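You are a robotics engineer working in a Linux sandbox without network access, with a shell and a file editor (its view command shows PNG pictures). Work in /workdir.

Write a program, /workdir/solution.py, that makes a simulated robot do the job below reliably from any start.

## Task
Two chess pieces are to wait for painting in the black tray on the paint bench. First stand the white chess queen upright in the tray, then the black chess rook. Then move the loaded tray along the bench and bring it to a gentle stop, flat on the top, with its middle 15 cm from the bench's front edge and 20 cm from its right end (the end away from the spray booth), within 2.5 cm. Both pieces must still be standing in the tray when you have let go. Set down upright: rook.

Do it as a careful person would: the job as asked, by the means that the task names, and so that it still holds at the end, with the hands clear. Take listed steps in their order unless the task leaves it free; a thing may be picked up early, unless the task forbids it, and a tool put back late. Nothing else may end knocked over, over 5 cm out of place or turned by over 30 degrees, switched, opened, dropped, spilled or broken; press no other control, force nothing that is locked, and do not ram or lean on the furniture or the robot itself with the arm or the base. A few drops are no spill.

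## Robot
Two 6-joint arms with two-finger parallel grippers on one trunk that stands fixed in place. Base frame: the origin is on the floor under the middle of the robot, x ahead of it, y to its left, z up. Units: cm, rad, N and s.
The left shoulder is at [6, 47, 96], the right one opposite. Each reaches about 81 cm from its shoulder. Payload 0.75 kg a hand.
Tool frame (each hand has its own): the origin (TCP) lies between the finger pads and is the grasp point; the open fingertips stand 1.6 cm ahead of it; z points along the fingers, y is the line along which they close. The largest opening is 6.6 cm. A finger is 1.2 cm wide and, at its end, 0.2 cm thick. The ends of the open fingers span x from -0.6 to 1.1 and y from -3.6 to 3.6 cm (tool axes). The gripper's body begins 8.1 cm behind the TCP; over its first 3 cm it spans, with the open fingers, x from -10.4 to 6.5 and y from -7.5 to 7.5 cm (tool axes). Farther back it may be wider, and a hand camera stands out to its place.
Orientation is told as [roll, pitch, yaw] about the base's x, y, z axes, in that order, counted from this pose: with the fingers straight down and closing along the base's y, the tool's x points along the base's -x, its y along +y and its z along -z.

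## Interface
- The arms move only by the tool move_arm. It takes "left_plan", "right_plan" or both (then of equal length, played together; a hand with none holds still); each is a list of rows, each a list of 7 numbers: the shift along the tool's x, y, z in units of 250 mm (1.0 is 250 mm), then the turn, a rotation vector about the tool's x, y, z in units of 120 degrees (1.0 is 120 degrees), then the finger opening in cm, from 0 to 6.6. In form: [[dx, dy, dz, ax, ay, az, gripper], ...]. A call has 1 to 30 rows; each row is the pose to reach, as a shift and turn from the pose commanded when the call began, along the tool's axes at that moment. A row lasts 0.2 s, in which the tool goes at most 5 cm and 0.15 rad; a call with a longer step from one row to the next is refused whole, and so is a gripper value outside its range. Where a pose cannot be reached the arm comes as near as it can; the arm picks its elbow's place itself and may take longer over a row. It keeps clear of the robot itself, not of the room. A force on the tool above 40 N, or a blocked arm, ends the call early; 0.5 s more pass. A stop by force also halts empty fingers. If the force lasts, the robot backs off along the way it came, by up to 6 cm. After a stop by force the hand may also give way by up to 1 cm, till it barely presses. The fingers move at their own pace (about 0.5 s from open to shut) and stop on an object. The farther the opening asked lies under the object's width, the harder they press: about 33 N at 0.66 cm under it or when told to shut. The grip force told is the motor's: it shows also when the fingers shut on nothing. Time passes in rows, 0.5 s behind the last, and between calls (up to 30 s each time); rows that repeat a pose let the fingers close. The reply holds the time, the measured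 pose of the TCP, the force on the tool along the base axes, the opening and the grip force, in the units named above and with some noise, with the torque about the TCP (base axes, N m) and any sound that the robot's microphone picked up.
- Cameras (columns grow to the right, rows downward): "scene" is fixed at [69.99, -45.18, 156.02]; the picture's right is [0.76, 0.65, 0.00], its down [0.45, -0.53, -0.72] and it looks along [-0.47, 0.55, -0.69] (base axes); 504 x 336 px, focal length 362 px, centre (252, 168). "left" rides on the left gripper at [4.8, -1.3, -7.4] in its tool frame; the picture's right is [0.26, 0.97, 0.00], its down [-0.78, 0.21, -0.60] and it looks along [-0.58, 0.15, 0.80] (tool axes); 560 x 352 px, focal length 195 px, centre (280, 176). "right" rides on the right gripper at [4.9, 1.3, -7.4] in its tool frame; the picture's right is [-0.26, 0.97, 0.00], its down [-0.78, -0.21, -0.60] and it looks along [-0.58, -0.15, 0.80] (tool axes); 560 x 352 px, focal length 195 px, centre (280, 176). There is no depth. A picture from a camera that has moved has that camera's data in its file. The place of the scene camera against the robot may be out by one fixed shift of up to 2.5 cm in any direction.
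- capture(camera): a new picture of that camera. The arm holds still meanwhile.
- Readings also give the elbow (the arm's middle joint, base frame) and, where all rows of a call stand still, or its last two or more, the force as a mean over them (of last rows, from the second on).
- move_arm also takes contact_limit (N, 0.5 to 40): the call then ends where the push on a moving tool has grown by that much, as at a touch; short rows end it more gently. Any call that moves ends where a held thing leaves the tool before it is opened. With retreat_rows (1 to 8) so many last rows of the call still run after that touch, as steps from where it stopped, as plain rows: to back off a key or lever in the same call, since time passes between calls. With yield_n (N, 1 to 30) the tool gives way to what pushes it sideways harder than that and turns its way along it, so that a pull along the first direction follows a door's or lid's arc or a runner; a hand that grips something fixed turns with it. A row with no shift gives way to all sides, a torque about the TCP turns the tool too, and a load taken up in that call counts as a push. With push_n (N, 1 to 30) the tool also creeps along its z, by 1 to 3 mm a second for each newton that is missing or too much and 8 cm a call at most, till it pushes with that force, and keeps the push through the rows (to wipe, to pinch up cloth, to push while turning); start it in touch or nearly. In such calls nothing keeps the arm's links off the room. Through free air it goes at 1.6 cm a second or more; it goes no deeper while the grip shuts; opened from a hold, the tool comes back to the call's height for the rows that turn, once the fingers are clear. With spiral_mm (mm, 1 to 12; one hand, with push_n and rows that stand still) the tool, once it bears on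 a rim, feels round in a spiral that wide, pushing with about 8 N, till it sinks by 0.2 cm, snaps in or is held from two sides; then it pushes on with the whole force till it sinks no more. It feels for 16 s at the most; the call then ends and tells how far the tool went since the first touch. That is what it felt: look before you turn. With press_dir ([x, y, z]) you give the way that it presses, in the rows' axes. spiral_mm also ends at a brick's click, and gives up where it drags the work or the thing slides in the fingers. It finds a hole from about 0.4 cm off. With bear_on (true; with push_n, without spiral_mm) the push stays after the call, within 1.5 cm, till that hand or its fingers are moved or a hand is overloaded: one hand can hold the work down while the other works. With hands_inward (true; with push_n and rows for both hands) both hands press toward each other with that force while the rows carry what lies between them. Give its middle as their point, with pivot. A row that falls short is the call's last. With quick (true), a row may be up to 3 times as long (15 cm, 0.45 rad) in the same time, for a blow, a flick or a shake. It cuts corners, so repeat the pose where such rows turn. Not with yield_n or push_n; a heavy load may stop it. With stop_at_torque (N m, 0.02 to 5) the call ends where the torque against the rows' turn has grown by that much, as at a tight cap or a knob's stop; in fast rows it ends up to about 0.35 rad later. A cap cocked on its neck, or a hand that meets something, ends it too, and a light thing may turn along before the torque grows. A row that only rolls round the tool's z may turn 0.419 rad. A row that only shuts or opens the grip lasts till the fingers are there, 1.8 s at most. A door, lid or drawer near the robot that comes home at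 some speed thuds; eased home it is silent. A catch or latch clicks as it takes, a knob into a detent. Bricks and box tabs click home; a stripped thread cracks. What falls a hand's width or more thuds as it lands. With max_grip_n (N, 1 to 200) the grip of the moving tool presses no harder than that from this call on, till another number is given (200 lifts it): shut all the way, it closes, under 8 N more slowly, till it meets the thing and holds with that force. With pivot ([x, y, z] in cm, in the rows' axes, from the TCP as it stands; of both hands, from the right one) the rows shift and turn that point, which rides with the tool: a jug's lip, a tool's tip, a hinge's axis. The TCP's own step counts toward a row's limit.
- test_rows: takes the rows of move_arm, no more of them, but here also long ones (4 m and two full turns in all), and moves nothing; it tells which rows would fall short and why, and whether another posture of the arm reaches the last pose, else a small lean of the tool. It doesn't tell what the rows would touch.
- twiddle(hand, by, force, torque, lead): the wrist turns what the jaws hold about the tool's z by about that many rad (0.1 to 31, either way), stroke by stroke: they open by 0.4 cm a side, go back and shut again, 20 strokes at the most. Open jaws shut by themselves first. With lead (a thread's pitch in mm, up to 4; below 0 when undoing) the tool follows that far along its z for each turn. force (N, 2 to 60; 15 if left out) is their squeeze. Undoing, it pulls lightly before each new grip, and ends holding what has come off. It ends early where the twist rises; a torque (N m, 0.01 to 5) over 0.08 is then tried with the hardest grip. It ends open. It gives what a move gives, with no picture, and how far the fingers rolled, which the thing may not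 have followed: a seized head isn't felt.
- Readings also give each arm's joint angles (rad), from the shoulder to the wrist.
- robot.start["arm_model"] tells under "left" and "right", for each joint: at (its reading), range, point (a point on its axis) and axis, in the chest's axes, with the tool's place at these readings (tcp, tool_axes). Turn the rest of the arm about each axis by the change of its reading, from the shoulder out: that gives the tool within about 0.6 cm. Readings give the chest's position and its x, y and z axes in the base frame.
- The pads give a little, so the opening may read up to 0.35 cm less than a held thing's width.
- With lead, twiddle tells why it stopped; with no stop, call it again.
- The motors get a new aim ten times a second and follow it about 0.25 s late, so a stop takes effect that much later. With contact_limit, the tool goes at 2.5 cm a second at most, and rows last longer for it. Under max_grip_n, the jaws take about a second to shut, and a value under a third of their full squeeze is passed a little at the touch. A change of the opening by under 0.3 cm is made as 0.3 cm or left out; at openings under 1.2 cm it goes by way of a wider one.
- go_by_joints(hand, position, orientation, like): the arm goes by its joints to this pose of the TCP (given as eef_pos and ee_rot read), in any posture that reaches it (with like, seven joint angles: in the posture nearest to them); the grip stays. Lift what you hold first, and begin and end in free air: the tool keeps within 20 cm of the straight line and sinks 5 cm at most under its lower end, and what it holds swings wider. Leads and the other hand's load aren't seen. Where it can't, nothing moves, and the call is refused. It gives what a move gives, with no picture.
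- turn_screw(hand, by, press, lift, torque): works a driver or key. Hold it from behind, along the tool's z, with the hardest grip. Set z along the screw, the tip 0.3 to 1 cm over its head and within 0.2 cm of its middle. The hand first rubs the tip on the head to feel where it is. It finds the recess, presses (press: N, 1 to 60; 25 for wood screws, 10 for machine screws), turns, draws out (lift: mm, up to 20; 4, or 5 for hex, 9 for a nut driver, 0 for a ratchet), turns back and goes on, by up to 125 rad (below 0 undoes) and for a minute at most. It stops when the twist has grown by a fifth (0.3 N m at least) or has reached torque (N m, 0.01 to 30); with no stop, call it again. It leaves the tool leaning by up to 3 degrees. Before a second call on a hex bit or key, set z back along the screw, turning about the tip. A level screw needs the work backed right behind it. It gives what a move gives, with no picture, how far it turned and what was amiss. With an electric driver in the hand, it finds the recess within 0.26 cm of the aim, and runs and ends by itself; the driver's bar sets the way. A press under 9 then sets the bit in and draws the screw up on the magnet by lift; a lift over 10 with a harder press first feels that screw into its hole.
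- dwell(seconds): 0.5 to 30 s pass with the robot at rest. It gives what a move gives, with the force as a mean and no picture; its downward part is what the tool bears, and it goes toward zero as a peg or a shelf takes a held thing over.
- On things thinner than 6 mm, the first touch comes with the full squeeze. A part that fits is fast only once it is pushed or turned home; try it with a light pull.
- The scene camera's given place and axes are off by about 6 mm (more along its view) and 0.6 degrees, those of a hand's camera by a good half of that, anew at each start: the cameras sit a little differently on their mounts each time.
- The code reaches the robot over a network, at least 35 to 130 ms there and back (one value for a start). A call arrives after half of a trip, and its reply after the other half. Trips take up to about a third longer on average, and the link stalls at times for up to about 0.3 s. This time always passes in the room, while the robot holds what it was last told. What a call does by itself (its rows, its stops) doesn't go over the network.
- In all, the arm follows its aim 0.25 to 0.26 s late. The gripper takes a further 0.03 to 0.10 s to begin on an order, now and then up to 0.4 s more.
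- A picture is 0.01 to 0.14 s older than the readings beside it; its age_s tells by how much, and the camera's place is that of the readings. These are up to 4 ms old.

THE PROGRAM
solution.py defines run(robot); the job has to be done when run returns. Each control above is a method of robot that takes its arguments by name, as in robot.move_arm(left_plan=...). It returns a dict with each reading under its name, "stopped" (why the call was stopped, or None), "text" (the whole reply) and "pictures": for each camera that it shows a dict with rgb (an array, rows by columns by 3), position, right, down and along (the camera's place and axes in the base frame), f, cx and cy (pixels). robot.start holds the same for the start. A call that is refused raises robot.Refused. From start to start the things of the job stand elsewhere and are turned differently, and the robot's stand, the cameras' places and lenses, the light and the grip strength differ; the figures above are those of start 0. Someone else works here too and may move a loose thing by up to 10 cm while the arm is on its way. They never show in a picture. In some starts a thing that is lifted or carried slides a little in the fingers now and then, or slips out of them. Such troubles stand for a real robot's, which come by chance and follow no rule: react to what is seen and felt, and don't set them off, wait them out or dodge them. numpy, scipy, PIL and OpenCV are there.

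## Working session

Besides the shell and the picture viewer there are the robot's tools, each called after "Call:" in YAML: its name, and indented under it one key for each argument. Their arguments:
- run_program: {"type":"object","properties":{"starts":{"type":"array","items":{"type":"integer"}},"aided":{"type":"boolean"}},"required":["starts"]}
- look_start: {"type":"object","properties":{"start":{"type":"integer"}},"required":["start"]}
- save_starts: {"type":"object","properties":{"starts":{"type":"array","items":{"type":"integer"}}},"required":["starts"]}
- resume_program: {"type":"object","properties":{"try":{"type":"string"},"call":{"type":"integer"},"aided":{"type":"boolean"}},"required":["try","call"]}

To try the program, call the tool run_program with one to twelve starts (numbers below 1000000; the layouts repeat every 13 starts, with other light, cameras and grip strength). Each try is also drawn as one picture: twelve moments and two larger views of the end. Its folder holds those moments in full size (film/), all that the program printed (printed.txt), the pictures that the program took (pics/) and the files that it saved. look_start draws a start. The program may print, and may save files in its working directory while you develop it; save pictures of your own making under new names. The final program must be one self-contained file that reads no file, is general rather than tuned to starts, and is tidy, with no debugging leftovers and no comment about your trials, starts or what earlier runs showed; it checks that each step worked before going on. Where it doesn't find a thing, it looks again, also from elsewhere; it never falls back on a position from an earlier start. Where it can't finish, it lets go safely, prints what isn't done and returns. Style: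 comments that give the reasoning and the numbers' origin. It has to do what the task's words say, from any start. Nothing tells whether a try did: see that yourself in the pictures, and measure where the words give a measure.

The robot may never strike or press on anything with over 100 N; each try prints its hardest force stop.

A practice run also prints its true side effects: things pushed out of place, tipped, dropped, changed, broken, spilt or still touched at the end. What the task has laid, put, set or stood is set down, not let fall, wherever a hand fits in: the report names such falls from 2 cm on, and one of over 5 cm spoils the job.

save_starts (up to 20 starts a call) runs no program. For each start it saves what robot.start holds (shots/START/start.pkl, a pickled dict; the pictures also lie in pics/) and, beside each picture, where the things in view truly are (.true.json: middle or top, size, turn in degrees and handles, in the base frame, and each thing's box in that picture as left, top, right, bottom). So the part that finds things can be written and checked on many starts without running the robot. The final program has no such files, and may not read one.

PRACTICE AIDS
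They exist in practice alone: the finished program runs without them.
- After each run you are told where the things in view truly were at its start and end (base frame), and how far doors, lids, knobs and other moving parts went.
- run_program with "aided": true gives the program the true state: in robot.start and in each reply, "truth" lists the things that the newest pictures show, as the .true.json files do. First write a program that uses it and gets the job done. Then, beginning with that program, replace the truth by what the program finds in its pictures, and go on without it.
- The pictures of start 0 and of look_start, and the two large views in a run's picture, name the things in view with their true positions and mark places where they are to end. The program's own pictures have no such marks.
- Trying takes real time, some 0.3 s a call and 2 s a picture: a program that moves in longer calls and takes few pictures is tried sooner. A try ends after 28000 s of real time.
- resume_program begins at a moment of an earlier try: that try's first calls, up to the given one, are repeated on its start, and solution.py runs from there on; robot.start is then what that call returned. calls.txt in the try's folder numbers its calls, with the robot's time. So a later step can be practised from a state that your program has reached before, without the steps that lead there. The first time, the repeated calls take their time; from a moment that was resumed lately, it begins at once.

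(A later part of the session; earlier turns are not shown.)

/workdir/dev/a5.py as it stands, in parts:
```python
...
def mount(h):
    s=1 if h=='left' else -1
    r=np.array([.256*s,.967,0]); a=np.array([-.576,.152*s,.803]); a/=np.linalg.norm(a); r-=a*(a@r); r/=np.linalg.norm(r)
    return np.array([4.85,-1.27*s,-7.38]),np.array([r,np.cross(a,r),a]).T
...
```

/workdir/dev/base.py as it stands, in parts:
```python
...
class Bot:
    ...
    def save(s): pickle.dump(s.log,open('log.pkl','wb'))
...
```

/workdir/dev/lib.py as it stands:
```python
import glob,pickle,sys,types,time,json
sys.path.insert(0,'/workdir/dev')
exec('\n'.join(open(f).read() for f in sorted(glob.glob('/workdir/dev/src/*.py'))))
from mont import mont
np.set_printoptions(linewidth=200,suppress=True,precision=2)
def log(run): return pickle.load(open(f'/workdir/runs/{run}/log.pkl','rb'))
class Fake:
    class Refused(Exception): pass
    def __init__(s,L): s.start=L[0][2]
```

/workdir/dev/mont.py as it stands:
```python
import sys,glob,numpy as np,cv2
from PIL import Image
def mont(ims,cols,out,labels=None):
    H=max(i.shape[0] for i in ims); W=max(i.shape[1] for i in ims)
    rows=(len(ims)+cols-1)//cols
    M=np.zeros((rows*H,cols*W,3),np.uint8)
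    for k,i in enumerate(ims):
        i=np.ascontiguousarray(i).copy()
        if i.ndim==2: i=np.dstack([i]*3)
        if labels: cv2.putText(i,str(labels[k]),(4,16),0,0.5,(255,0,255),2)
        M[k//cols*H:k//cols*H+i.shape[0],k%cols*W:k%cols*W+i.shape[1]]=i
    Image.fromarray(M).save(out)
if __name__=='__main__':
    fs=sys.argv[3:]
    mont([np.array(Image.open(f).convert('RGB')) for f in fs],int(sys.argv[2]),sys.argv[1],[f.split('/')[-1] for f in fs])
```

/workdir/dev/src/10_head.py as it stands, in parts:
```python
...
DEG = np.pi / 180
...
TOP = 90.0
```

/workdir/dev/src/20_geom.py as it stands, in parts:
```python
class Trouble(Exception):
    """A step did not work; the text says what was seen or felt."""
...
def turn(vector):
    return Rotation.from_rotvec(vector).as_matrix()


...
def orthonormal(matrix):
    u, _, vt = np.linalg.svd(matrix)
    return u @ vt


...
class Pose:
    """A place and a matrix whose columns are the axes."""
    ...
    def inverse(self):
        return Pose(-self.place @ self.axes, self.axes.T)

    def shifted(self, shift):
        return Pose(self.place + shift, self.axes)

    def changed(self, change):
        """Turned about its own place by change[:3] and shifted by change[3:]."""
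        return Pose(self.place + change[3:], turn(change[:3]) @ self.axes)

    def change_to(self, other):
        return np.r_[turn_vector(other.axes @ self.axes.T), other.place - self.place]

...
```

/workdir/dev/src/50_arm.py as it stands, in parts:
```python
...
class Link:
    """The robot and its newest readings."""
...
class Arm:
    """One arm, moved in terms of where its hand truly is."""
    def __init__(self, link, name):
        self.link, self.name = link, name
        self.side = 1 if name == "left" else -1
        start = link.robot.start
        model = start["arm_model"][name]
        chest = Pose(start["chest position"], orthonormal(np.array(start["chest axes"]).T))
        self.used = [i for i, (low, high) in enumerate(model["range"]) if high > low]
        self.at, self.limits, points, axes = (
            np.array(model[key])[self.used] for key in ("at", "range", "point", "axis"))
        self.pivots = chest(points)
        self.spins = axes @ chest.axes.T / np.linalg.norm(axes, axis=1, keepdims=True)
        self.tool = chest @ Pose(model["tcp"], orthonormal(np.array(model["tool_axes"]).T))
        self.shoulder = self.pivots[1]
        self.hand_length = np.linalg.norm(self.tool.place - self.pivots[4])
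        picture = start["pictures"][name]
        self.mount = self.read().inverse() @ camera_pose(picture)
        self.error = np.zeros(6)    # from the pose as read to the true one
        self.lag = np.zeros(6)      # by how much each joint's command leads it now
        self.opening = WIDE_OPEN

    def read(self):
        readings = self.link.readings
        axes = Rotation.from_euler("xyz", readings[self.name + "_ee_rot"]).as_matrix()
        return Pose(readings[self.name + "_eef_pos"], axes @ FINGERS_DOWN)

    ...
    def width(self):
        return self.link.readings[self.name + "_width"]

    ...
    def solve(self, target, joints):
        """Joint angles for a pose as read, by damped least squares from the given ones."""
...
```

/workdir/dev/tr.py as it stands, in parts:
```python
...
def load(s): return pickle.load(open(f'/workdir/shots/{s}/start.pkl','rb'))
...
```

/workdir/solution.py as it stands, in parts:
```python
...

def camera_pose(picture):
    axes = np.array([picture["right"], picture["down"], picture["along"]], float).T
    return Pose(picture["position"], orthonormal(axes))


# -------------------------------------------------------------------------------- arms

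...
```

```bash
cd /workdir/dev; ls ../runs/007_start0 ../runs/007_start0/pics; python -c "
from lib import *
L=log('007_start0')
ims=[L[0][2]['pictures'][c]['rgb'] for c in ('left','right')]
for n,k,r in L:
    if n=='capture': ims.append(r['pictures'][k['camera']]['rgb'])
mont(ims[:9],3,'m1.png',list(range(9)))
print(L[0][2].keys()); print(L[0][2]['pictures']['left'].keys()); print(L[3][2]['text'])
print(json.dumps(L[0][2]['truth'])[:3000])
"
```

```text
../runs/007_start0:
calls.txt
film
film.png
log.pkl
pics
printed.txt
solution.py

../runs/007_start0/pics:
000_left.json
000_left.png
000_right.json
000_right.png
000_scene.json
000_scene.png
005_left.json
005_left.png
008_left.json
008_left.png
010_left.json
010_left.png
013_left.json
013_left.png
015_right.json
015_right.png
018_right.json
018_right.png
020_right.json
020_right.png
023_right.json
023_right.png
024_scene.json
024_scene.png
dict_keys(['stopped', 'text', 't', 'left_eef_pos', 'left_ee_rot', 'left_force', 'left_torque', 'left_width', 'left_gripper_force', 'left_joint angles', 'left_elbow', 'right_eef_pos', 'right_ee_rot', 'right_force', 'right_torque', 'right_width', 'right_gripper_force', 'right_joint angles', 'right_elbow', 'chest position', 'chest axes', 'truth', 'pictures', 'arm_model'])
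dict_keys(['position', 'right', 'down', 'along', 'f', 'cx', 'cy', 'age_s', 'rgb'])
t: 9.3
left_eef_pos: [27.06, 14.94, 110.81]
left_ee_rot: [0.0, -0.173, -0.606]
left_force: [-7.6, 13.4, -10.6]
left_torque: [-0.37, -0.1, -0.12]
left_width: 6.59
left_gripper_force: 0.2
left_joint angles: [1.026, -0.014, 0.0, 1.436, -0.07, 1.562, 0.414]
left_elbow: [8.91, 42.29, 126.09]
right_eef_pos: [23.85, -24.18, 112.02]
right_ee_rot: [0.004, -0.178, 0.615]
right_force: [4.3, 8.6, 6.3]
right_torque: [-0.12, 0.01, -0.08]
right_width: 6.59
right_gripper_force: 0.0
right_joint angles: [0.944, -0.325, 0.0, 1.717, -0.054, 1.58, 0.325]
right_elbow: [3.7, -50.21, 126.3]
left joints allow a turn about the tool's z of: [3.316, -2.618]
chest position: [-0.02, -0.01, 96.01]
chest axes: [[1.0, 0.0, 0.0], [0.0, 1.0, 0.0], [0.0, 0.0, 1.0]]
[{"name": "printed queen", "centre": [25.6, 10.1, 92.9], "size": [2.6, 2.5, 5.8], "yaw": -157.0, "tilt": 0, "foot_top_z": [90.0, 95.8]}, {"name": "vat", "top": [45.9, 12.9, 90.4], "size": [10.9, 7.5], "yaw": 90.0}, {"name": "printed rook", "centre": [42.1, -10.7, 92.3], "size": [2.6, 2.5, 4.6], "yaw": 168.0, "tilt": 0, "foot_top_z": [90.0, 94.6]}, {"name": "resin vat", "centre": [45.9, 12.9, 91.5], "size": [16.0, 11.0, 3.0], "yaw": 90.0, "tilt": 0, "foot_top_z": [90.0, 93.0]}, {"name": "paint bench front top", "top": [38.5, 12.5, 90.0], "size": [65.0, 27.0], "yaw": -90.0}, {"name": "printed mount", "centre": [40.5, -19.5, 91.0], "size": [5.0, 3.6, 2.0], "yaw": 90.0, "tilt": 0, "foot_top_z": [90.0, 92.0]}, {"name": "sponge", "centre": [57.0, -10.0, 91.6], "corners": [[53.3, -6.1, 90.3], [54.8, -14.9, 90.3], [60.7, -13.9, 90.3], [59.2, -5.1, 91.7]], "top_z": 93.2}, {"name": "paint bench second drawer", "centre": [45.0, 7.3, 76.8], "handles": [[21.9, 7.3, 78.5]], "moves":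 "slides", "axis": [-1.0, 0.0, 0.0], "now": 0.0, "shut_open": [0.0, 36.0]}]
```

View /workdir/dev/m1.png

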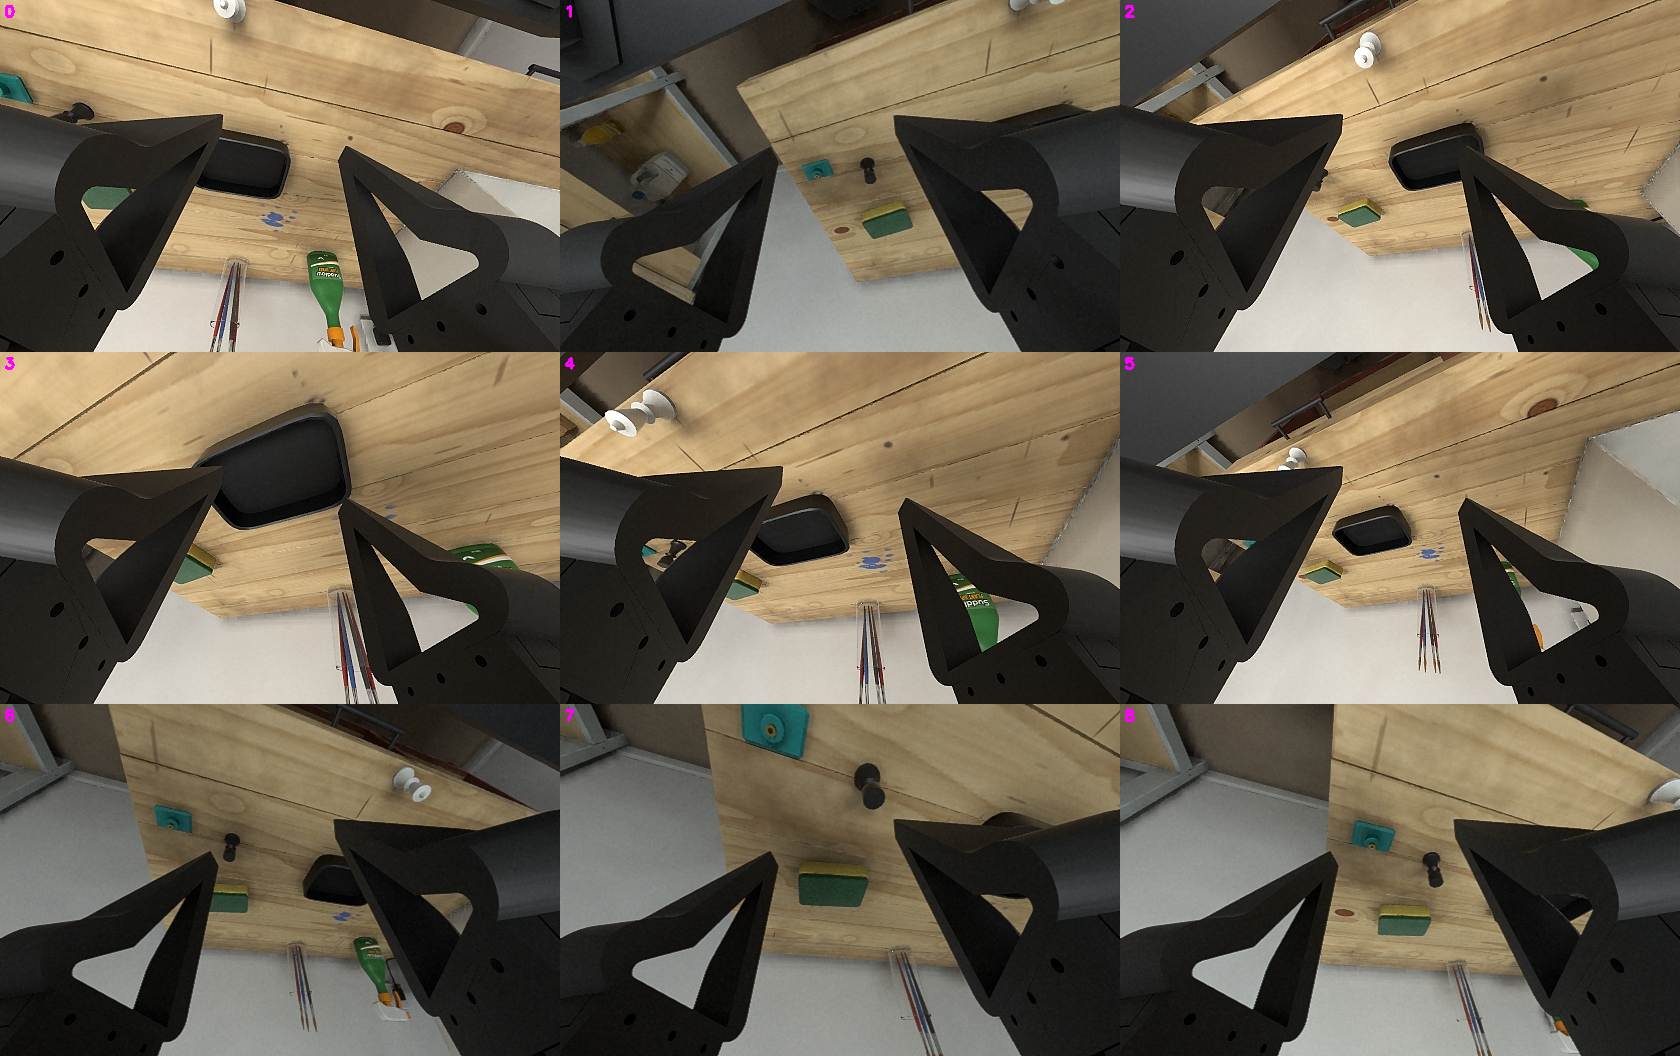

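```bash
cd /workdir/dev; python -c "
from lib import *
L=log('007_start0')
p=L[0][2]['pictures']['left']; print({k:v for k,v in p.items() if k!='rgb'})
for h in ('left','right'):
    ims=[r['pictures'][h]['rgb'] for n,k,r in L if n=='capture' and k['camera']==h]
    m=np.max(ims,0)
    o=cv2.resize(m,None,fx=1.5,fy=1.5)
    globals()[h]=o
L=pickle.load(open('../runs/003_start10/log.pkl','rb'))
I=[cv2.resize(r['pictures'][c]['rgb'],None,fx=1.5,fy=1.5) for c,t,r in L if c=='right']
print(len(I))
mont([left,right]+I[-2:],2,'m1.png')
"
```

```text
{'position': array([ 26.26,  15.65, 118.38]), 'right': array([-0.25,  0.97,  0.01]), 'down': array([0.78, 0.2 , 0.59]), 'along': array([ 0.57,  0.16, -0.81]), 'f': 195.0, 'cx': 280.0, 'cy': 176.0, 'age_s': 0.032}
3
```

View /workdir/dev/m1.png

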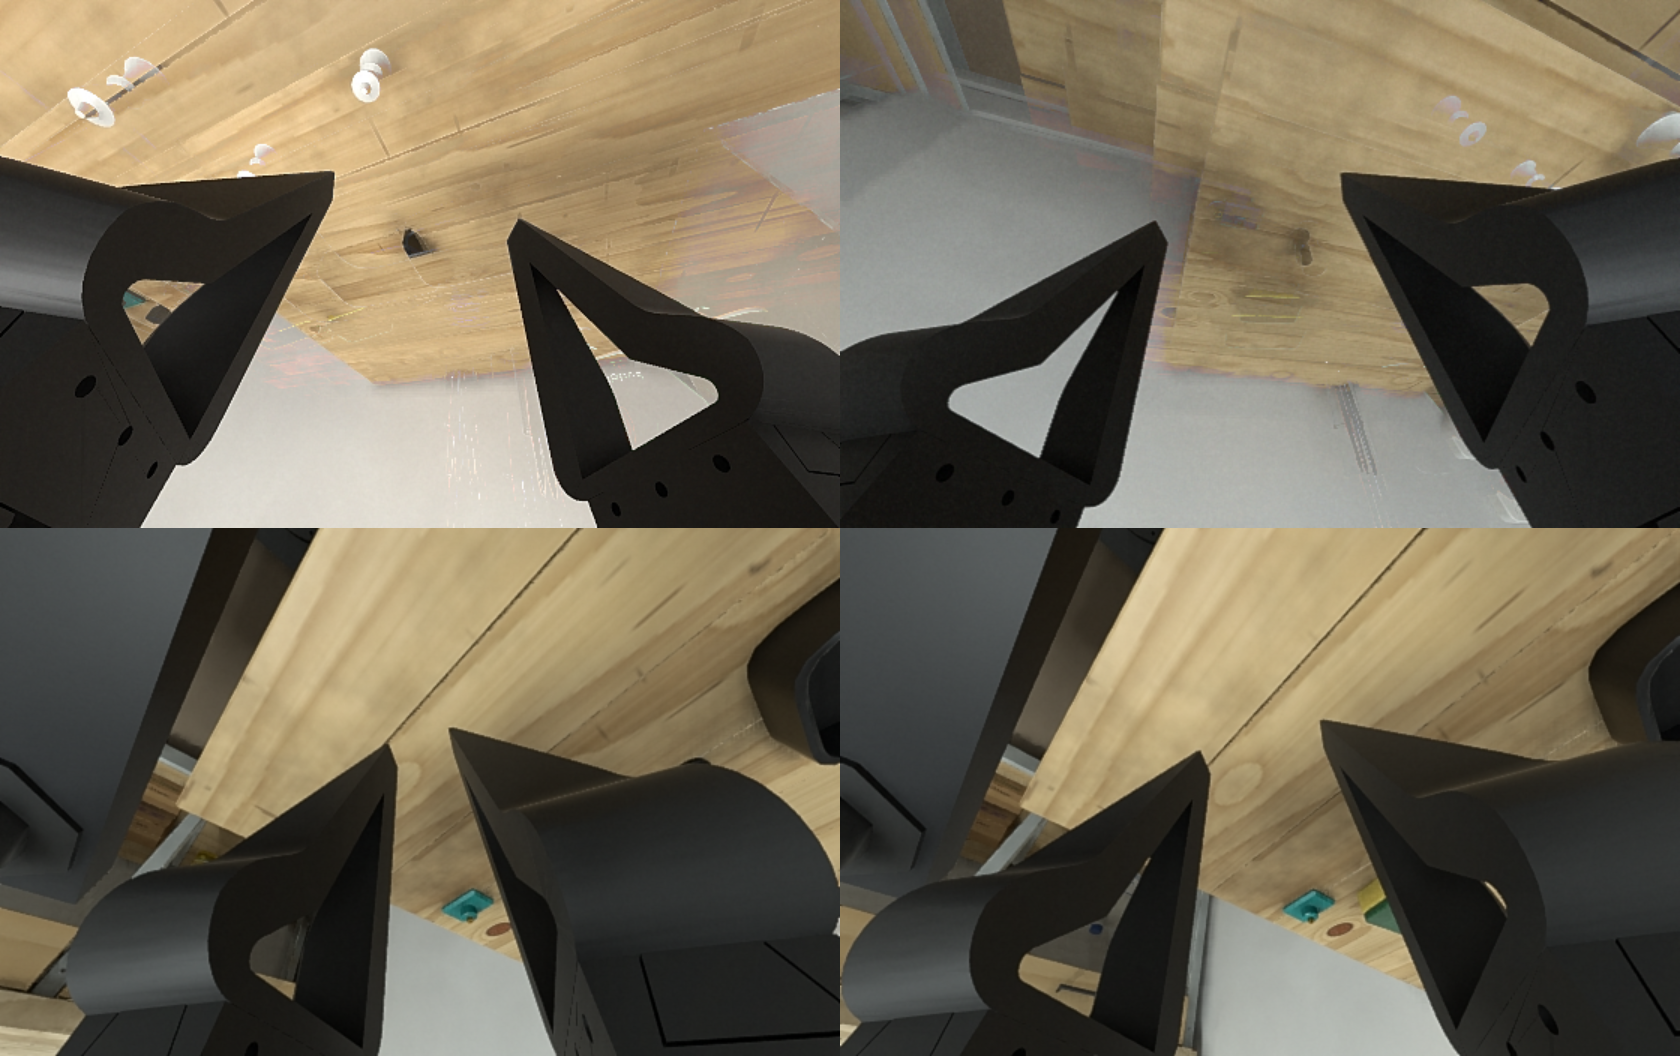

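```bash
cd /workdir/dev; python - <<'EOF'
import re
s=open('src/20_geom.py').read()
s=s.replace('''def camera_pose''','''def camera_pose''')
s+='''

def climb(score, spread, first=1500, rounds=10):
    """The change that scores best, found by a cloud of trials that draws together.

    `score` marks a whole array of changes at once; `spread` is how far off each number may be.
    """
    chance = np.random.default_rng(0)
    trials = chance.normal(size=(first, len(spread))) * spread
    trials[0] = 0
    marks, keep = score(trials), max(8, first // 80)
    for step in range(rounds):
        best = np.argsort(-marks)[:keep]
        trials, marks = trials[best], marks[best]
        one, two, three = trials[chance.integers(keep, size=(3, 20 * keep))]
        blur = chance.normal(size=one.shape) * spread * 0.1 * 0.8 ** step
        fresh = one + 0.4 * (two - three) + blur
        trials, marks = np.vstack([trials, fresh]), np.r_[marks, score(fresh)]
    return trials[np.argmax(marks)], marks.max()
'''
open('src/20_geom.py','w').write(s)
EOF
cat > src/30_view.py <<'EOF'


# ---------------------------------------------------------------------------- pictures

# A finger as its camera sees it, in tool axes, with y counted outward from its pad: the two
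# corners of the tip, and the two edges that run back from them (per cm along the finger).
TIP_FAR, TIP_NEAR = np.array([-0.32, 0.07, 1.6]), np.array([0.75, 0.12, 1.6])
EDGE_FAR, EDGE_NEAR = np.array([-0.136, 0.0, -1.0]), np.array([0.20, 0.43, -1.0])
FINGER_COVER = np.array([TIP_FAR + 8 * EDGE_FAR, TIP_FAR, TIP_NEAR, TIP_NEAR + 3 * EDGE_NEAR,
                         [2.3, 1.6, -3.6], [2.3, 6.0, -3.0], [-1.0, 9.0, -8.0]])


def on_finger(points, side, width):
    return (points + [0.0, width / 2, 0.0]) * [1, side, 1]


def sample(image, pixels):
    """The image between its pixels; 0 outside."""
    flat = np.clip(pixels, -9, 9999).astype(np.float32).reshape(len(pixels), -1, 2)
    return cv2.remap(image, flat, None, cv2.INTER_LINEAR).reshape(pixels.shape[:-1])


def blurred(image, sigma):
    return cv2.GaussianBlur(image.astype(np.float32), (0, 0), sigma)


class View:
    """A hand camera's picture, told apart into wood, dark and white."""

    def __init__(self, picture, arm):
        self.arm, self.width, self.error = arm, arm.width(), arm.error.copy()
        self.read = camera_pose(picture) @ arm.told_mount.inverse()
        self.focal, self.centre = picture["f"], np.array([picture["cx"], picture["cy"]]) - 0.5
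        self.rgb = blurred(picture["rgb"], 0.6) + 2

    def camera(self):
        return self.read.changed(self.error) @ self.arm.mount

    def project(self, points, camera=None):
        seen = (camera or self.camera()).inverse()(points)
        return self.centre + self.focal * seen[..., :2] / np.maximum(seen[..., 2:], 0.01)

    def rays(self, pixels):
        """Lines of sight in the camera's own axes."""
        flat = (pixels - self.centre) / self.focal
        return np.concatenate([flat, np.ones_like(flat[..., :1])], -1)

    def classify(self):
        """Colours count against this picture's wood, as light and colour cast vary."""
        free = np.ones(self.rgb.shape[:2], np.uint8)
        for side in (-1, 1):
            corners = self.project(on_finger(FINGER_COVER, side, self.width), self.arm.mount)
            cv2.fillPoly(free, [np.rint(corners).astype(np.int32)], 0)
        self.free = cv2.erode(free, np.ones((9, 9))).astype(np.float32)
        red, green, blue = np.moveaxis(self.rgb, -1, 0)
        light, warmth = self.rgb.mean(-1), np.log(red / blue)
        tint = np.log(red * blue / green ** 2)
        # Pale wood has 1.3 to 1.7 times as much red as blue. The brighter half of such
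        # pixels is the top; the floor and the bench's front are about half as bright.
        warm = (self.free > 0) & (warmth > 0.15) & (np.abs(tint + 0.15) < 0.2)
        if not warm.any():
            raise Trouble("a picture shows no bench top")
        top = warm & (light >= 0.75 * np.percentile(light[warm], 90))
        light = light / np.median(light[top])
        usual = np.median(warmth[top])
        self.wood = ((warmth > 0.6 * usual) & (light > 0.35)
                     & (np.abs(tint - np.median(tint[top])) < 0.2)).astype(np.float32)
        self.log_light = np.log(light + 0.03)
        # The cues are linear in brightness, so that blur does not move their edges. White is
        # the blue beyond wood's share; the red that it needs too rules out blue things.
        paleness = light * np.clip((1 - np.exp(warmth - usual)) / (1 - np.exp(-usual)), 0, 1)
        self.cues = {
            "dark": np.clip(1.3 - 1.6 * light, 0, 1),
            "white": np.clip(1.6 * paleness, 0, 1) * np.clip(3 + 6 * warmth, 0, 1),
            "top": np.clip(light, 0, 1) * self.wood,
        }
        return self


def calibrate_mount(arm, views):
    """Find where the camera sits against the fingers: its bracket is some mm off the drawing.

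    The fingers are black in all of the pictures, while what lies behind them changes.
    """
    bright = np.log(np.max([view.rgb.mean(-1) for view in views], 0) + 20)
    along = np.linspace(0.12, 0.88, 8)[:, None]
    edges = [TIP_NEAR + 2.5 * (1 - along) * EDGE_NEAR, TIP_NEAR + along * (TIP_FAR - TIP_NEAR),
             TIP_FAR + 2.5 * along * EDGE_FAR]
    view = views[0]

    def score(shifts):
        total = 0
        for side, edge in itertools.product((-1, 1), edges):
            points = on_finger(edge, side, view.width) - shifts[:, None]
            pixels = view.project(points, arm.told_mount)
            run = pixels[:, -1:] - pixels[:, :1]
            out = run[..., ::-1] * [-side, side] / np.linalg.norm(run, axis=-1, keepdims=True)
            for step in (1, 3):
                total = total + (sample(bright, pixels + step * out)
                                 - sample(bright, pixels - step * out)).mean(1)
        return total

    arm.mount = arm.told_mount.shifted(climb(score, np.full(3, 0.4), 4000)[0])
EOF
sed -i 's/self.mount = self.read().inverse() @ camera_pose(picture)/self.mount = self.told_mount = self.read().inverse() @ camera_pose(picture)/' src/50_arm.py
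cat >> lib.py <<'EOF'
def replay(run):
    """yield (link, arms, list of (index, view)) of a logged run"""
    L=log(run); link=Link(Fake(L)); arms={n:Arm(link,n) for n in ('left','right')}; V=[]
    for i,(n,k,r) in enumerate(L):
        if 'left_width' in r: link.readings=r
        for c,p in (r.get('pictures') or {}).items():
            if c in arms:
                v=View(p,arms[c]); v.index=i; v.raw=p['rgb']; v.truth={t['name']:t for t in r.get('truth',[])}; V.append(v)
    return L,link,arms,V
def u8(a): return (np.clip(a,0,1)*255).astype('u1')
EOF
cat > b1.py <<'EOF'
from lib import *
ims=[]
for s in (0,8,25,45,62,4):
    L,link,arms,V=replay(f'007_start{s}')
    for a in arms.values():
        vs=[v for v in V if v.arm is a]; t=time.time(); calibrate_mount(a,vs); d=a.mount.place-a.told_mount.place
        calibrate_mount(a,vs[:2]); print(s,a.name,d,a.mount.place-a.told_mount.place,round(time.time()-t,2))
    if s in (8,45,62):
      for v in (V[2],V[7]):
        v.classify()
        o=v.raw.copy(); o[v.free==0]=o[v.free==0]//2+np.array([100,0,0],'u1')
        ims+= [o,u8(np.dstack([v.cues['dark'],v.cues['top'],v.cues['white']])*v.free[...,None])]
mont(ims,4,'m1.png')
EOF
python b1.py
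```

```text
Traceback (most recent call last):
  File "/workdir/dev/b1.py", line 4, in <module>
    L,link,arms,V=replay(f'007_start{s}')
                  ~~~~~~^^^^^^^^^^^^^^^^^
  File "/workdir/dev/lib.py", line 12, in replay
    L=log(run); link=Link(Fake(L)); arms={n:Arm(link,n) for n in ('left','right')}; V=[]
                                            ~~~^^^^^^^^
  File "<string>", line 259, in __init__
NameError: name 'camera_pose' is not defined
```

View /workdir/dev/m1.png

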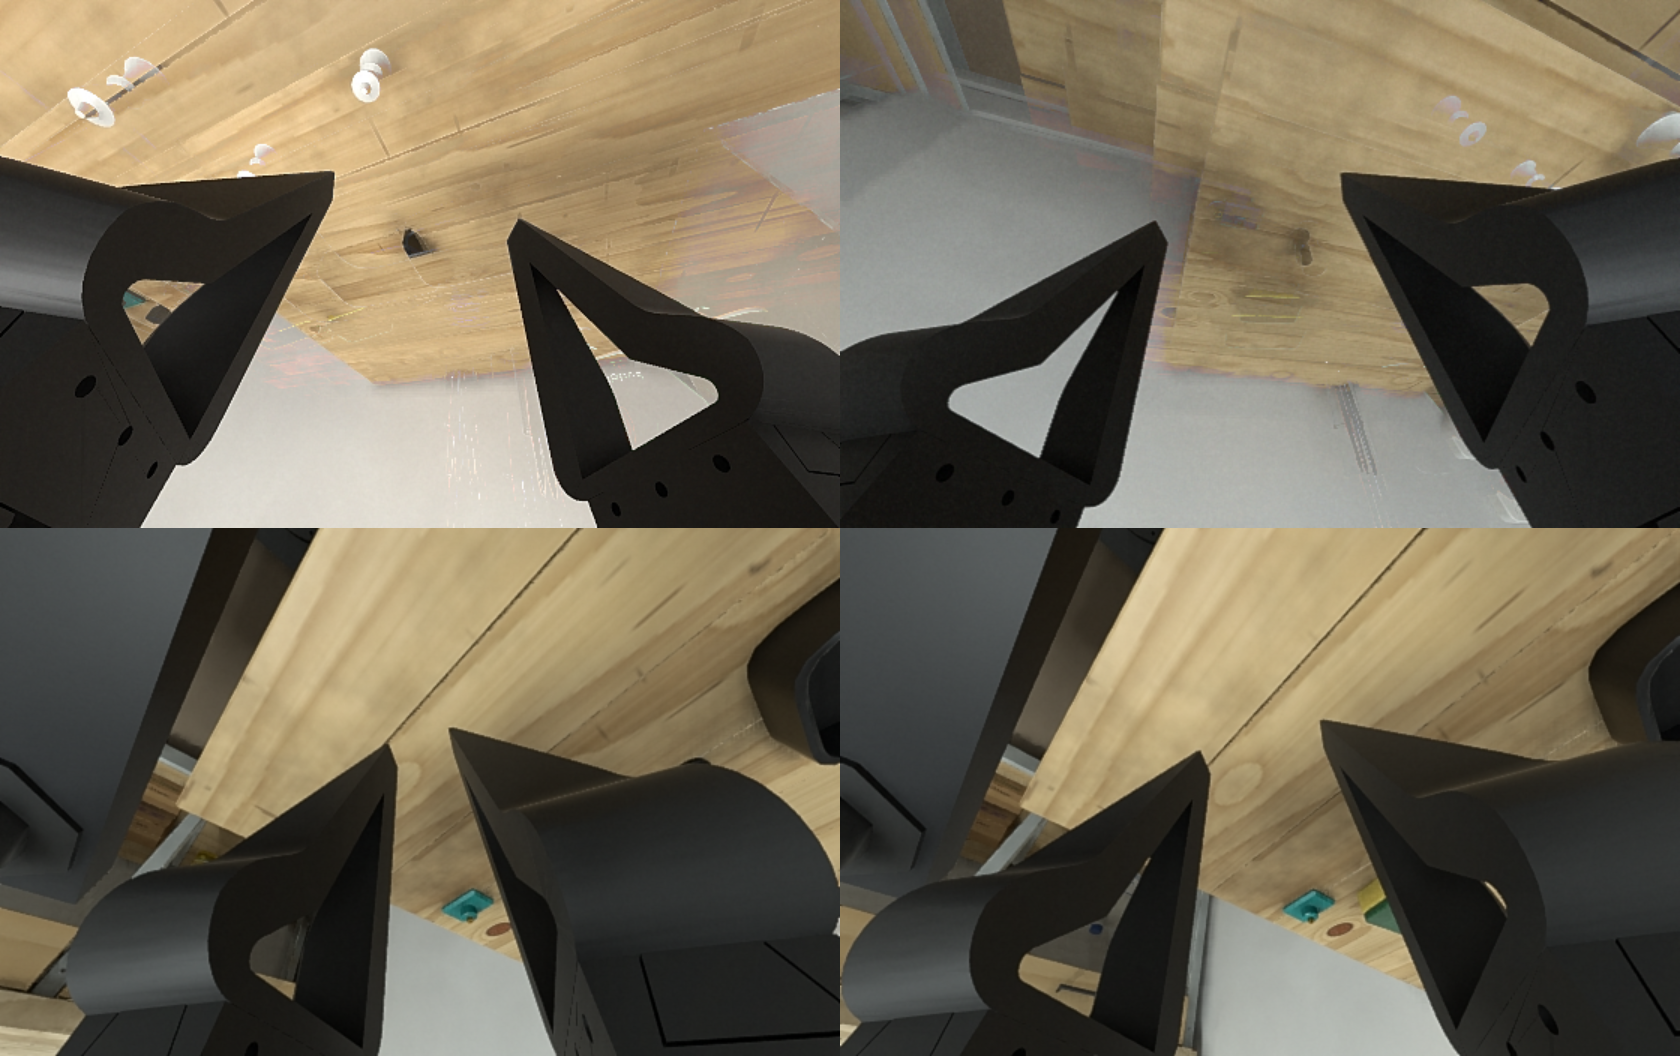

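```bash
cd /workdir/dev; python - <<'EOF'
s=open('src/30_view.py').read()
s=s.replace('''def on_finger(''','''def camera_pose(picture):
    axes = np.array([picture["right"], picture["down"], picture["along"]], float).T
    return Pose(picture["position"], orthonormal(axes))


def on_finger(''')
open('src/30_view.py','w').write(s)
s=open('lib.py').read()
s=s.replace("exec('\\n'.join(open(f).read() for f in sorted(glob.glob('/workdir/dev/src/*.py'))))","for _f in sorted(glob.glob('/workdir/dev/src/*.py')): exec(compile(open(_f).read(),_f,'exec'))")
open('lib.py','w').write(s)
EOF
python b1.py && python -c "
from PIL import Image
im=Image.open('/workdir/dev/m1.png'); im.resize((im.width*3//4,im.height*3//4)).save('/workdir/dev/m1.png')"
```

```text
0 left [-0.12 -0.14 -0.74] [-0.12 -0.14 -0.74] 0.13
0 right [-0.19  0.39 -0.72] [-0.19  0.4  -0.74] 0.12
8 left [0.38 0.49 0.39] [0.4  0.5  0.35] 0.13
8 right [-0.06  0.2   0.02] [-0.06  0.2   0.01] 0.13
25 left [-0.43  0.06 -0.18] [-0.44  0.06 -0.18] 0.12
25 right [-0.21  0.15 -0.01] [-0.22  0.16 -0.01] 0.12
45 left [ 0.51  0.31 -0.95] [ 0.52  0.31 -0.97] 0.13
45 right [-0.13 -0.14 -0.3 ] [-0.13 -0.14 -0.31] 0.13
62 left [-0.49  0.34 -0.17] [-0.49  0.34 -0.18] 0.13
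62 right [-0.25 -0.19 -0.21] [-0.25 -0.19 -0.22] 0.13
4 left [-0.69  0.37  0.03] [-0.69  0.37  0.03] 0.12
4 right [ 0.34 -0.   -0.49] [ 0.35  0.   -0.5 ] 0.13
```

View /workdir/dev/m1.png

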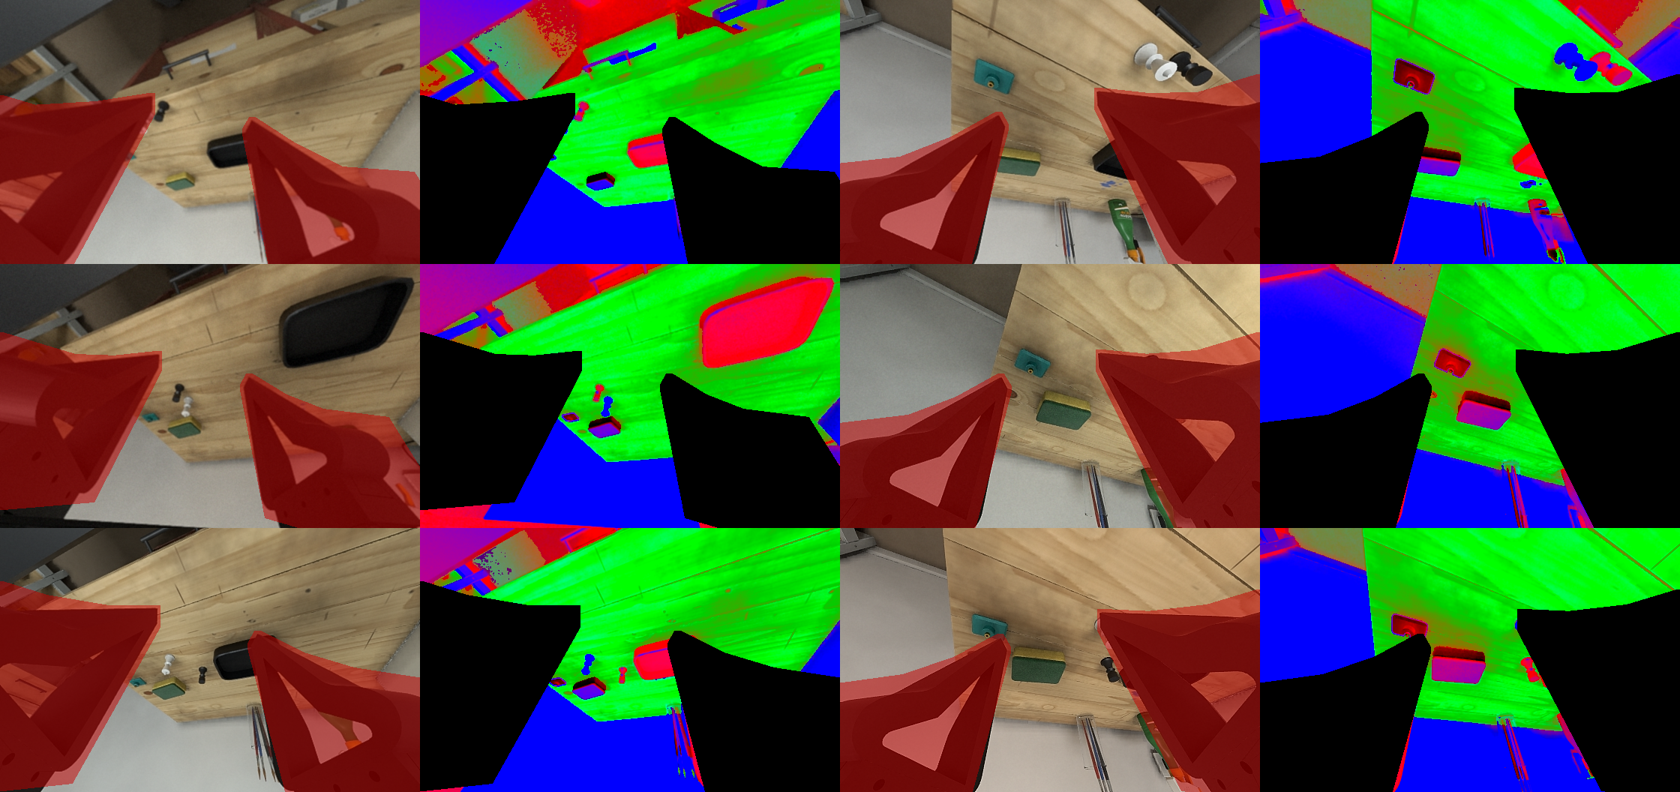

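```bash
cd /workdir/dev; python - <<'EOF'
s=open('src/30_view.py').read()
a=s.index("        light = light / np.median(light[top])"); b=s.index("        return self\n")
s=s[:a]+'''        red, green, blue = np.moveaxis(self.rgb / np.median(self.rgb[top], 0), -1, 0)
        self.light = (red + green + blue) / 3
        self.wood = ((np.log(blue / red) < 0.14) & (self.light > 0.35)
                     & (np.abs(np.log(red * blue / green ** 2)) < 0.2)).astype(np.float32)
        # The cues are linear in brightness, so that blur does not move their edges. Against
        # wood, a neutral colour has 1.2 times the green and 1.5 times the blue of its red;
        # more green than that marks a coloured thing.
        coloured = 8 * np.maximum(green - 1.22 * red, 0)
        self.cues = {"dark": np.clip(1.3 - 1.6 * self.light - coloured, 0, 1),
                     "white": np.clip(4 * (blue - red) - 3 * coloured, 0, self.light.clip(0, 1)),
                     "top": np.clip(self.light, 0, 1) * self.wood}
'''+s[b:]
s=s.replace("FINGER_COVER = np.array([TIP_FAR + 8 * EDGE_FAR, TIP_FAR, TIP_NEAR, TIP_NEAR + 3 * EDGE_NEAR,\n                         [2.3, 1.6, -3.6], [2.3, 6.0, -3.0], [-1.0, 9.0, -8.0]])",
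"FINGER_COVER = np.array([TIP_FAR + 10.5 * EDGE_FAR, TIP_FAR, TIP_NEAR, TIP_NEAR + 3 * EDGE_NEAR,\n                         [2.3, 1.0, -3.6], [2.3, 5.0, -3.0], [-1.7, 9.0, -8.9]])")
open('src/30_view.py','w').write(s)
EOF
cat > src/35_map.py <<'EOF'


# ------------------------------------------------------------------------ the bench's map

CELL = 0.25
# All of the top that the arms can reach, and a hand's width more.
GRID = np.stack(np.meshgrid(np.arange(12, 88, CELL), np.arange(-48, 60, CELL), [TOP],
                            indexing="ij"), -1)[:, :, 0]
PATCH = 12    # cells from the middle of a patch of grain to its edge


def land(places, lines):
    """Where lines of sight from these places meet the bench top."""
    return (places + lines * (TOP - places[..., 2:]) / lines[..., 2:])[..., :2]


def footprint(view):
    """How many cm of the top one pixel spans at each cell, along the line of sight."""
    camera = view.camera()
    depth = (GRID - camera.place) @ camera.axes[:, 2]
    return np.where(depth > 1, depth ** 2 / (view.focal * (camera.place[2] - TOP)), np.inf)


def grain(view, on_top):
    """The wood's fine pattern as seen from straight above, and how well each cell is seen."""
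    pixels, span = view.project(GRID), footprint(view)
    clean = cv2.morphologyEx(view.wood, cv2.MORPH_CLOSE, np.ones((3, 3))) * view.free
    clean = cv2.erode(clean, np.ones((5, 5)), borderValue=0)
    seen = ((sample(clean, pixels) > 0.9) & (span < 0.9) & on_top).astype(np.float32)
    shade = np.log(view.light + 0.03)
    shade = np.where(span < 0.15, sample(blurred(shade, 1.2), pixels), sample(shade, pixels))
    # Shadows are wider than 1.2 cm, and the seams would outweigh the grain if not clipped.
    fine, wide = (blurred(shade * seen, cm / CELL) / (blurred(seen, cm / CELL) + 1e-4)
                  for cm in (0.25, 1.2))
    return np.clip(fine - wide, -0.08, 0.08) * seen, seen


def likeness(one, other, reach):
    """Patches of one grain picture, each with its correlation at every shift in the other."""
    wide, wide_seen = (np.pad(image, reach) for image in other)
    size = 2 * PATCH + 1
    shared = cv2.blur(one[1] * other[1], (size, size))[PATCH:-PATCH:PATCH, PATCH:-PATCH:PATCH]
    noise = size ** 2 * 0.003 ** 2
    for row, column in np.argwhere(shared > 0.45) * PATCH:
        patch, seen = (image[row:row + size, column:column + size] for image in one)
        window = np.s_[row:row + size + 2 * reach, column:column + size + 2 * reach]
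        product, power, own_power = (cv2.matchTemplate(a, b, cv2.TM_CCORR) for a, b in (
            (wide[window], patch), (wide[window] ** 2, seen), (wide_seen[window], patch ** 2)))
        yield (GRID[row + PATCH, column + PATCH],
               product / np.sqrt((np.abs(power) + noise) * (np.abs(own_power) + noise)))


def matches(one, other, reach):
    """Places of the same grain in both, and weights that are weak along the fibres."""
    for place, table in likeness(one, other, reach):
        row, column = np.unravel_index(table.argmax(), table.shape)
        if table.max() < 0.6 or not (0 < row < 2 * reach and 0 < column < 2 * reach):
            continue
        near = table[row - 1:row + 2, column - 1:column + 2].astype(float)
        slope = np.array([near[2, 1] - near[0, 1], near[1, 2] - near[1, 0]]) / 2
        skew = (near[0, 2] + near[2, 0] - near[0, 0] - near[2, 2]) / 4
        bend = np.array([[2 * near[1, 1] - near[2, 1] - near[0, 1], skew],
                         [skew, 2 * near[1, 1] - near[1, 2] - near[1, 0]]])
        sharpness, ways = np.linalg.eigh(bend)
        if sharpness[0] > 1e-3:
            shift = np.array([row, column]) - reach + np.linalg.solve(bend, slope)
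            weight = (ways * np.sqrt(sharpness / (1.02 - table.max()))).T * 2.5 / CELL
            yield place, place + np.r_[shift * CELL, 0], weight


def errors_spread(degrees, cm):
    return np.repeat([degrees * DEG, cm], 3)


class GrainMap:
    """The wood grain of the bench top, against which pictures are located."""

    def __init__(self):
        self.on_top = np.ones(GRID.shape[:2], bool)
        self.clear()

    def clear(self):
        self.total, self.weight = np.zeros((2, *GRID.shape[:2]), np.float32)

    def add(self, view):
        pattern, seen = grain(view, self.on_top)
        weight = seen / (footprint(view).clip(0.2, 1) ** 2).astype(np.float32)
        self.total += pattern * weight
        self.weight += weight

    def picture(self):
        return self.total / (self.weight + 1e-6), (self.weight > 0).astype(np.float32)

    def search(self, view, spread):
        """Bring a view's pose near to the true one, from as far off as `spread`."""
        reach = 24
        found = list(likeness(grain(view, self.on_top), self.picture(), reach))
        if len(found) < 4:
            return
        places, tables = map(np.array, zip(*found))
        tables = np.pad(np.maximum(tables, 0) ** 2, ((0, 0), (1, 1), (1, 1)))
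        eye, hand = view.camera().place, view.read.changed(view.error).place

        def score(changes):
            turns = turn(changes[:, :3])
            eyes = hand + changes[:, 3:] + turns @ (eye - hand)
            landed = land(eyes[:, None], (places - eye) @ turns.transpose(0, 2, 1))
            cells = np.rint((landed - places[:, :2]) / CELL).astype(int) + reach + 1
            rows, columns = np.moveaxis(cells.clip(0, 2 * reach + 2), -1, 0)
            return tables[np.arange(len(places)), rows, columns].mean(1)

        change = climb(score, spread, 8000)[0]
        view.error = view.read.change_to(view.read.changed(view.error).changed(change))

    def locate(self, view):
        """Set a view's true pose; returns whether enough of the grain agrees on it."""
        expected = view.error
        # The readings' error changes by up to some 2 degrees and 0.5 cm with the posture.
        spread = errors_spread(2.0, 0.5)
        self.search(view, spread)
        for reach in (6, 3):
            found = list(matches(grain(view, self.on_top), self.picture(), reach))
            if len(found) < 6:
                view.error = expected
                return False
            here, there, weights = map(np.array, zip(*found))
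            rays = view.rays(view.project(here))

            def misfit(error):
                camera = view.read.changed(error) @ view.arm.mount
                miss = land(camera.place, rays @ camera.axes.T) - there[:, :2]
                return np.r_[(weights @ miss[..., None]).ravel(), (error - expected) / spread * 2]

            fit = least_squares(misfit, view.error, x_scale=spread, loss="cauchy", f_scale=1.5)
            view.error = fit.x
        view.agree = np.sum(np.linalg.norm(fit.fun[:-6].reshape(-1, 2), axis=1) < 2)
        if view.agree < 6:
            view.error = expected
        return view.agree >= 6

    def adjust(self, views, reach):
        """Fit all poses at once to the grain that the views share, and draw the map anew.

        The readings give the scale and the frame: an arm's error stays within about 0.7
        degrees and 0.15 cm while the hand keeps its direction, and is itself some degrees
        and some mm (in height, also whatever the top differs from TOP).
        """
        grains = [grain(view, self.on_top) for view in views]
        found = [(i, j, views[i].rays(views[i].project(here)),
                  views[j].rays(views[j].project(there)), weight)
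                 for i, j in itertools.combinations(range(len(views)), 2)
                 for here, there, weight in matches(grains[i], grains[j], reach)]
        if len(found) < 10 * len(views):
            raise Trouble("the pictures of the bench top do not fit together")
        first, second, first_rays, second_rays, weights = map(np.array, zip(*found))
        sides = np.array([view.arm.side for view in views])
        heights = np.array([view.camera().place[2] - TOP for view in views])
        own_spread = np.r_[[4 * DEG] * 3, 0.5, 0.5, 2.0]

        def misfit(flat, trust):
            errors = flat.reshape(-1, 6)
            cameras = [v.read.changed(e) @ v.arm.mount for v, e in zip(views, errors)]
            places, axes = np.array([c.place for c in cameras]), np.array([c.axes for c in cameras])
            miss = np.subtract(*(land(places[k], (axes[k] @ rays[..., None])[..., 0])
                                 for k, rays in ((first, first_rays), (second, second_rays))))
            # Counted at the first scale, or a smaller map would seem to fit better.
            miss *= heights.mean() / (places[:, 2] - TOP).mean()
            parts = [(trust * (weights @ miss[..., None])[..., 0]).ravel()]
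            for side in set(sides):
                mean = errors[sides == side].mean(0)
                parts += [((errors[sides == side] - mean) / errors_spread(0.7, 0.15)).ravel(),
                          mean / own_spread]
            return np.concatenate(parts)

        flat = np.concatenate([view.error for view in views])
        for _ in range(4):
            miss = misfit(flat, 1.0)[:2 * len(found)].reshape(-1, 2)
            trust = (1 + (miss ** 2).sum(1, keepdims=True) / 2) ** -0.5
            flat = least_squares(misfit, flat, args=(trust,), max_nfev=3,
                                 x_scale=np.tile(own_spread, len(views))).x
        self.clear()
        for view, error in zip(views, flat.reshape(-1, 6)):
            view.error = error
            self.add(view)

    def build(self, views):
        """Join the views one by one, those of one arm starting from its last error."""
        for last, view in zip([None] + views, views):
            known = last is not None and last.arm is view.arm
            if known:
                view.error = last.error
            self.search(view, errors_spread(2.0, 0.7) if known else errors_spread(4.5, 1.3))
            self.add(view)
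        for reach in (8, 4):
            self.adjust(views, reach)
EOF
cat > b2.py <<'EOF'
from lib import *
ims=[]
for s in (0,8,25,45,62,4):
    L,link,arms,V=replay(f'007_start{s}'); V=[v for v in V if v.index>0]
    for a in arms.values(): calibrate_mount(a,[v for v in V if v.arm is a])
    for v in V: v.classify()
    t=time.time(); M=GrainMap(); M.build(V); print(s,time.time()-t)
    for v in V: print('  ',v.arm.name,v.error[:3]/DEG,v.error[3:])
    ims.append(u8(M.picture()[0]*7+.5)[::-1,::-1])
    pickle.dump((V,M),open(f'/tmp/map{s}.pkl','wb')) if 0 else 0
mont(ims,3,'m1.png')
EOF
python b2.py
```

```text
0 6.95772910118103
   left [-0.46 -1.67 -2.17] [-0.07 -0.5  -0.21]
   left [-0.12 -1.82 -2.15] [-0.02 -0.46 -0.23]
   left [-0.11 -1.85 -2.26] [ 0.04 -0.4  -0.16]
   left [-0.24 -1.75 -2.14] [-0.04 -0.39 -0.11]
   right [ 1.24 -2.16 -2.86] [-0.08  0.49 -0.23]
   right [ 0.53 -2.16 -2.69] [ 0.01  0.37 -0.22]
   right [ 0.73 -2.2  -2.54] [ 0.08  0.41 -0.2 ]
   right [ 0.95 -2.24 -2.91] [ 0.08  0.49 -0.23]
8 5.900339603424072
   left [1.94 0.27 1.07] [ 0.08  0.04 -0.12]
   left [1.78 0.83 0.86] [-0.06 -0.05 -0.18]
   left [1.74 0.87 0.75] [-0.04 -0.06 -0.21]
   left [1.81 0.73 1.05] [ 0.07 -0.01 -0.2 ]
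   right [-0.66 -2.13  6.24] [-0.18  0.11 -0.19]
   right [-1.08 -2.24  6.38] [ 0.02 -0.01 -0.2 ]
   right [-1.01 -2.26  6.55] [ 0.08 -0.   -0.13]
   right [-0.9  -2.36  6.35] [ 0.03 -0.02 -0.13]
25 6.757393836975098
   left [ 3.01 -1.61  2.21] [ 0.35  0.34 -0.3 ]
   left [ 3.58 -0.8   1.65] [ 0.04  0.36 -0.43]
   left [ 3.66 -0.53  1.4 ] [ 0.01  0.41 -0.45]
   left [ 3.37 -0.86  2.39] [ 0.26  0.48 -0.46]
   right [-0.4   2.58  1.33] [-0.12 -0.52 -0.18]
   right [0.7  2.52 0.98] [-0.1  -0.3  -0.17]
   right [0.48 2.69 0.73] [-0.19 -0.37 -0.16]
   right [0.14 2.64 1.33] [-0.24 -0.39 -0.23]
45 6.577864408493042
   left [-1.14  1.66  0.28] [-0.33  0.09 -0.12]
   left [-1.72  1.19  0.62] [-0.12 -0.11 -0.1 ]
   left [-1.89  1.1   0.84] [-0.07 -0.06 -0.1 ]
   left [-1.72  1.37  0.06] [-0.13  0.05 -0.15]
   right [-3.32 -4.67  5.01] [ 0.26  0.17 -0.04]
   right [-4.82 -3.81  5.92] [-0.05 -0.05 -0.26]
   right [-4.54 -4.11  6.5 ] [ 0.11 -0.02 -0.2 ]
   right [-4.11 -4.45  5.12] [ 0.34 -0.08 -0.1 ]
62 6.340768575668335
   left [-0.03 -0.58  1.04] [ 0.32 -0.24 -0.14]
   left [ 0.32 -0.41  0.84] [ 0.09 -0.36 -0.26]
   left [ 0.29 -0.31  0.69] [ 0.1  -0.3  -0.33]
   left [ 0.15 -0.33  1.12] [ 0.26 -0.21 -0.29]
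   right [ 2.07 -1.29  1.81] [-0.38  0.37 -0.21]
   right [ 1.37 -2.05  1.77] [-0.12  0.23 -0.24]
   right [ 1.52 -1.92  1.86] [-0.13  0.22 -0.22]
   right [ 1.78 -1.72  1.83] [-0.13  0.29 -0.18]
4 6.125702142715454
   left [-2.27 -1.4   0.24] [-0.03 -0.53 -0.08]
   left [-1.74 -2.01  0.33] [ 0.13 -0.51 -0.15]
   left [-1.51 -2.1   0.36] [ 0.25 -0.43 -0.09]
   left [-1.89 -1.9   0.32] [ 0.28 -0.43 -0.1 ]
   right [ 1.7   0.9  -0.01] [-0.2   0.45 -0.16]
   right [ 2.04  0.19 -0.44] [-0.04  0.38 -0.16]
   right [ 2.    0.36 -0.56] [-0.15  0.49 -0.11]
   right [ 1.91  0.57 -0.03] [-0.24  0.57 -0.21]
```

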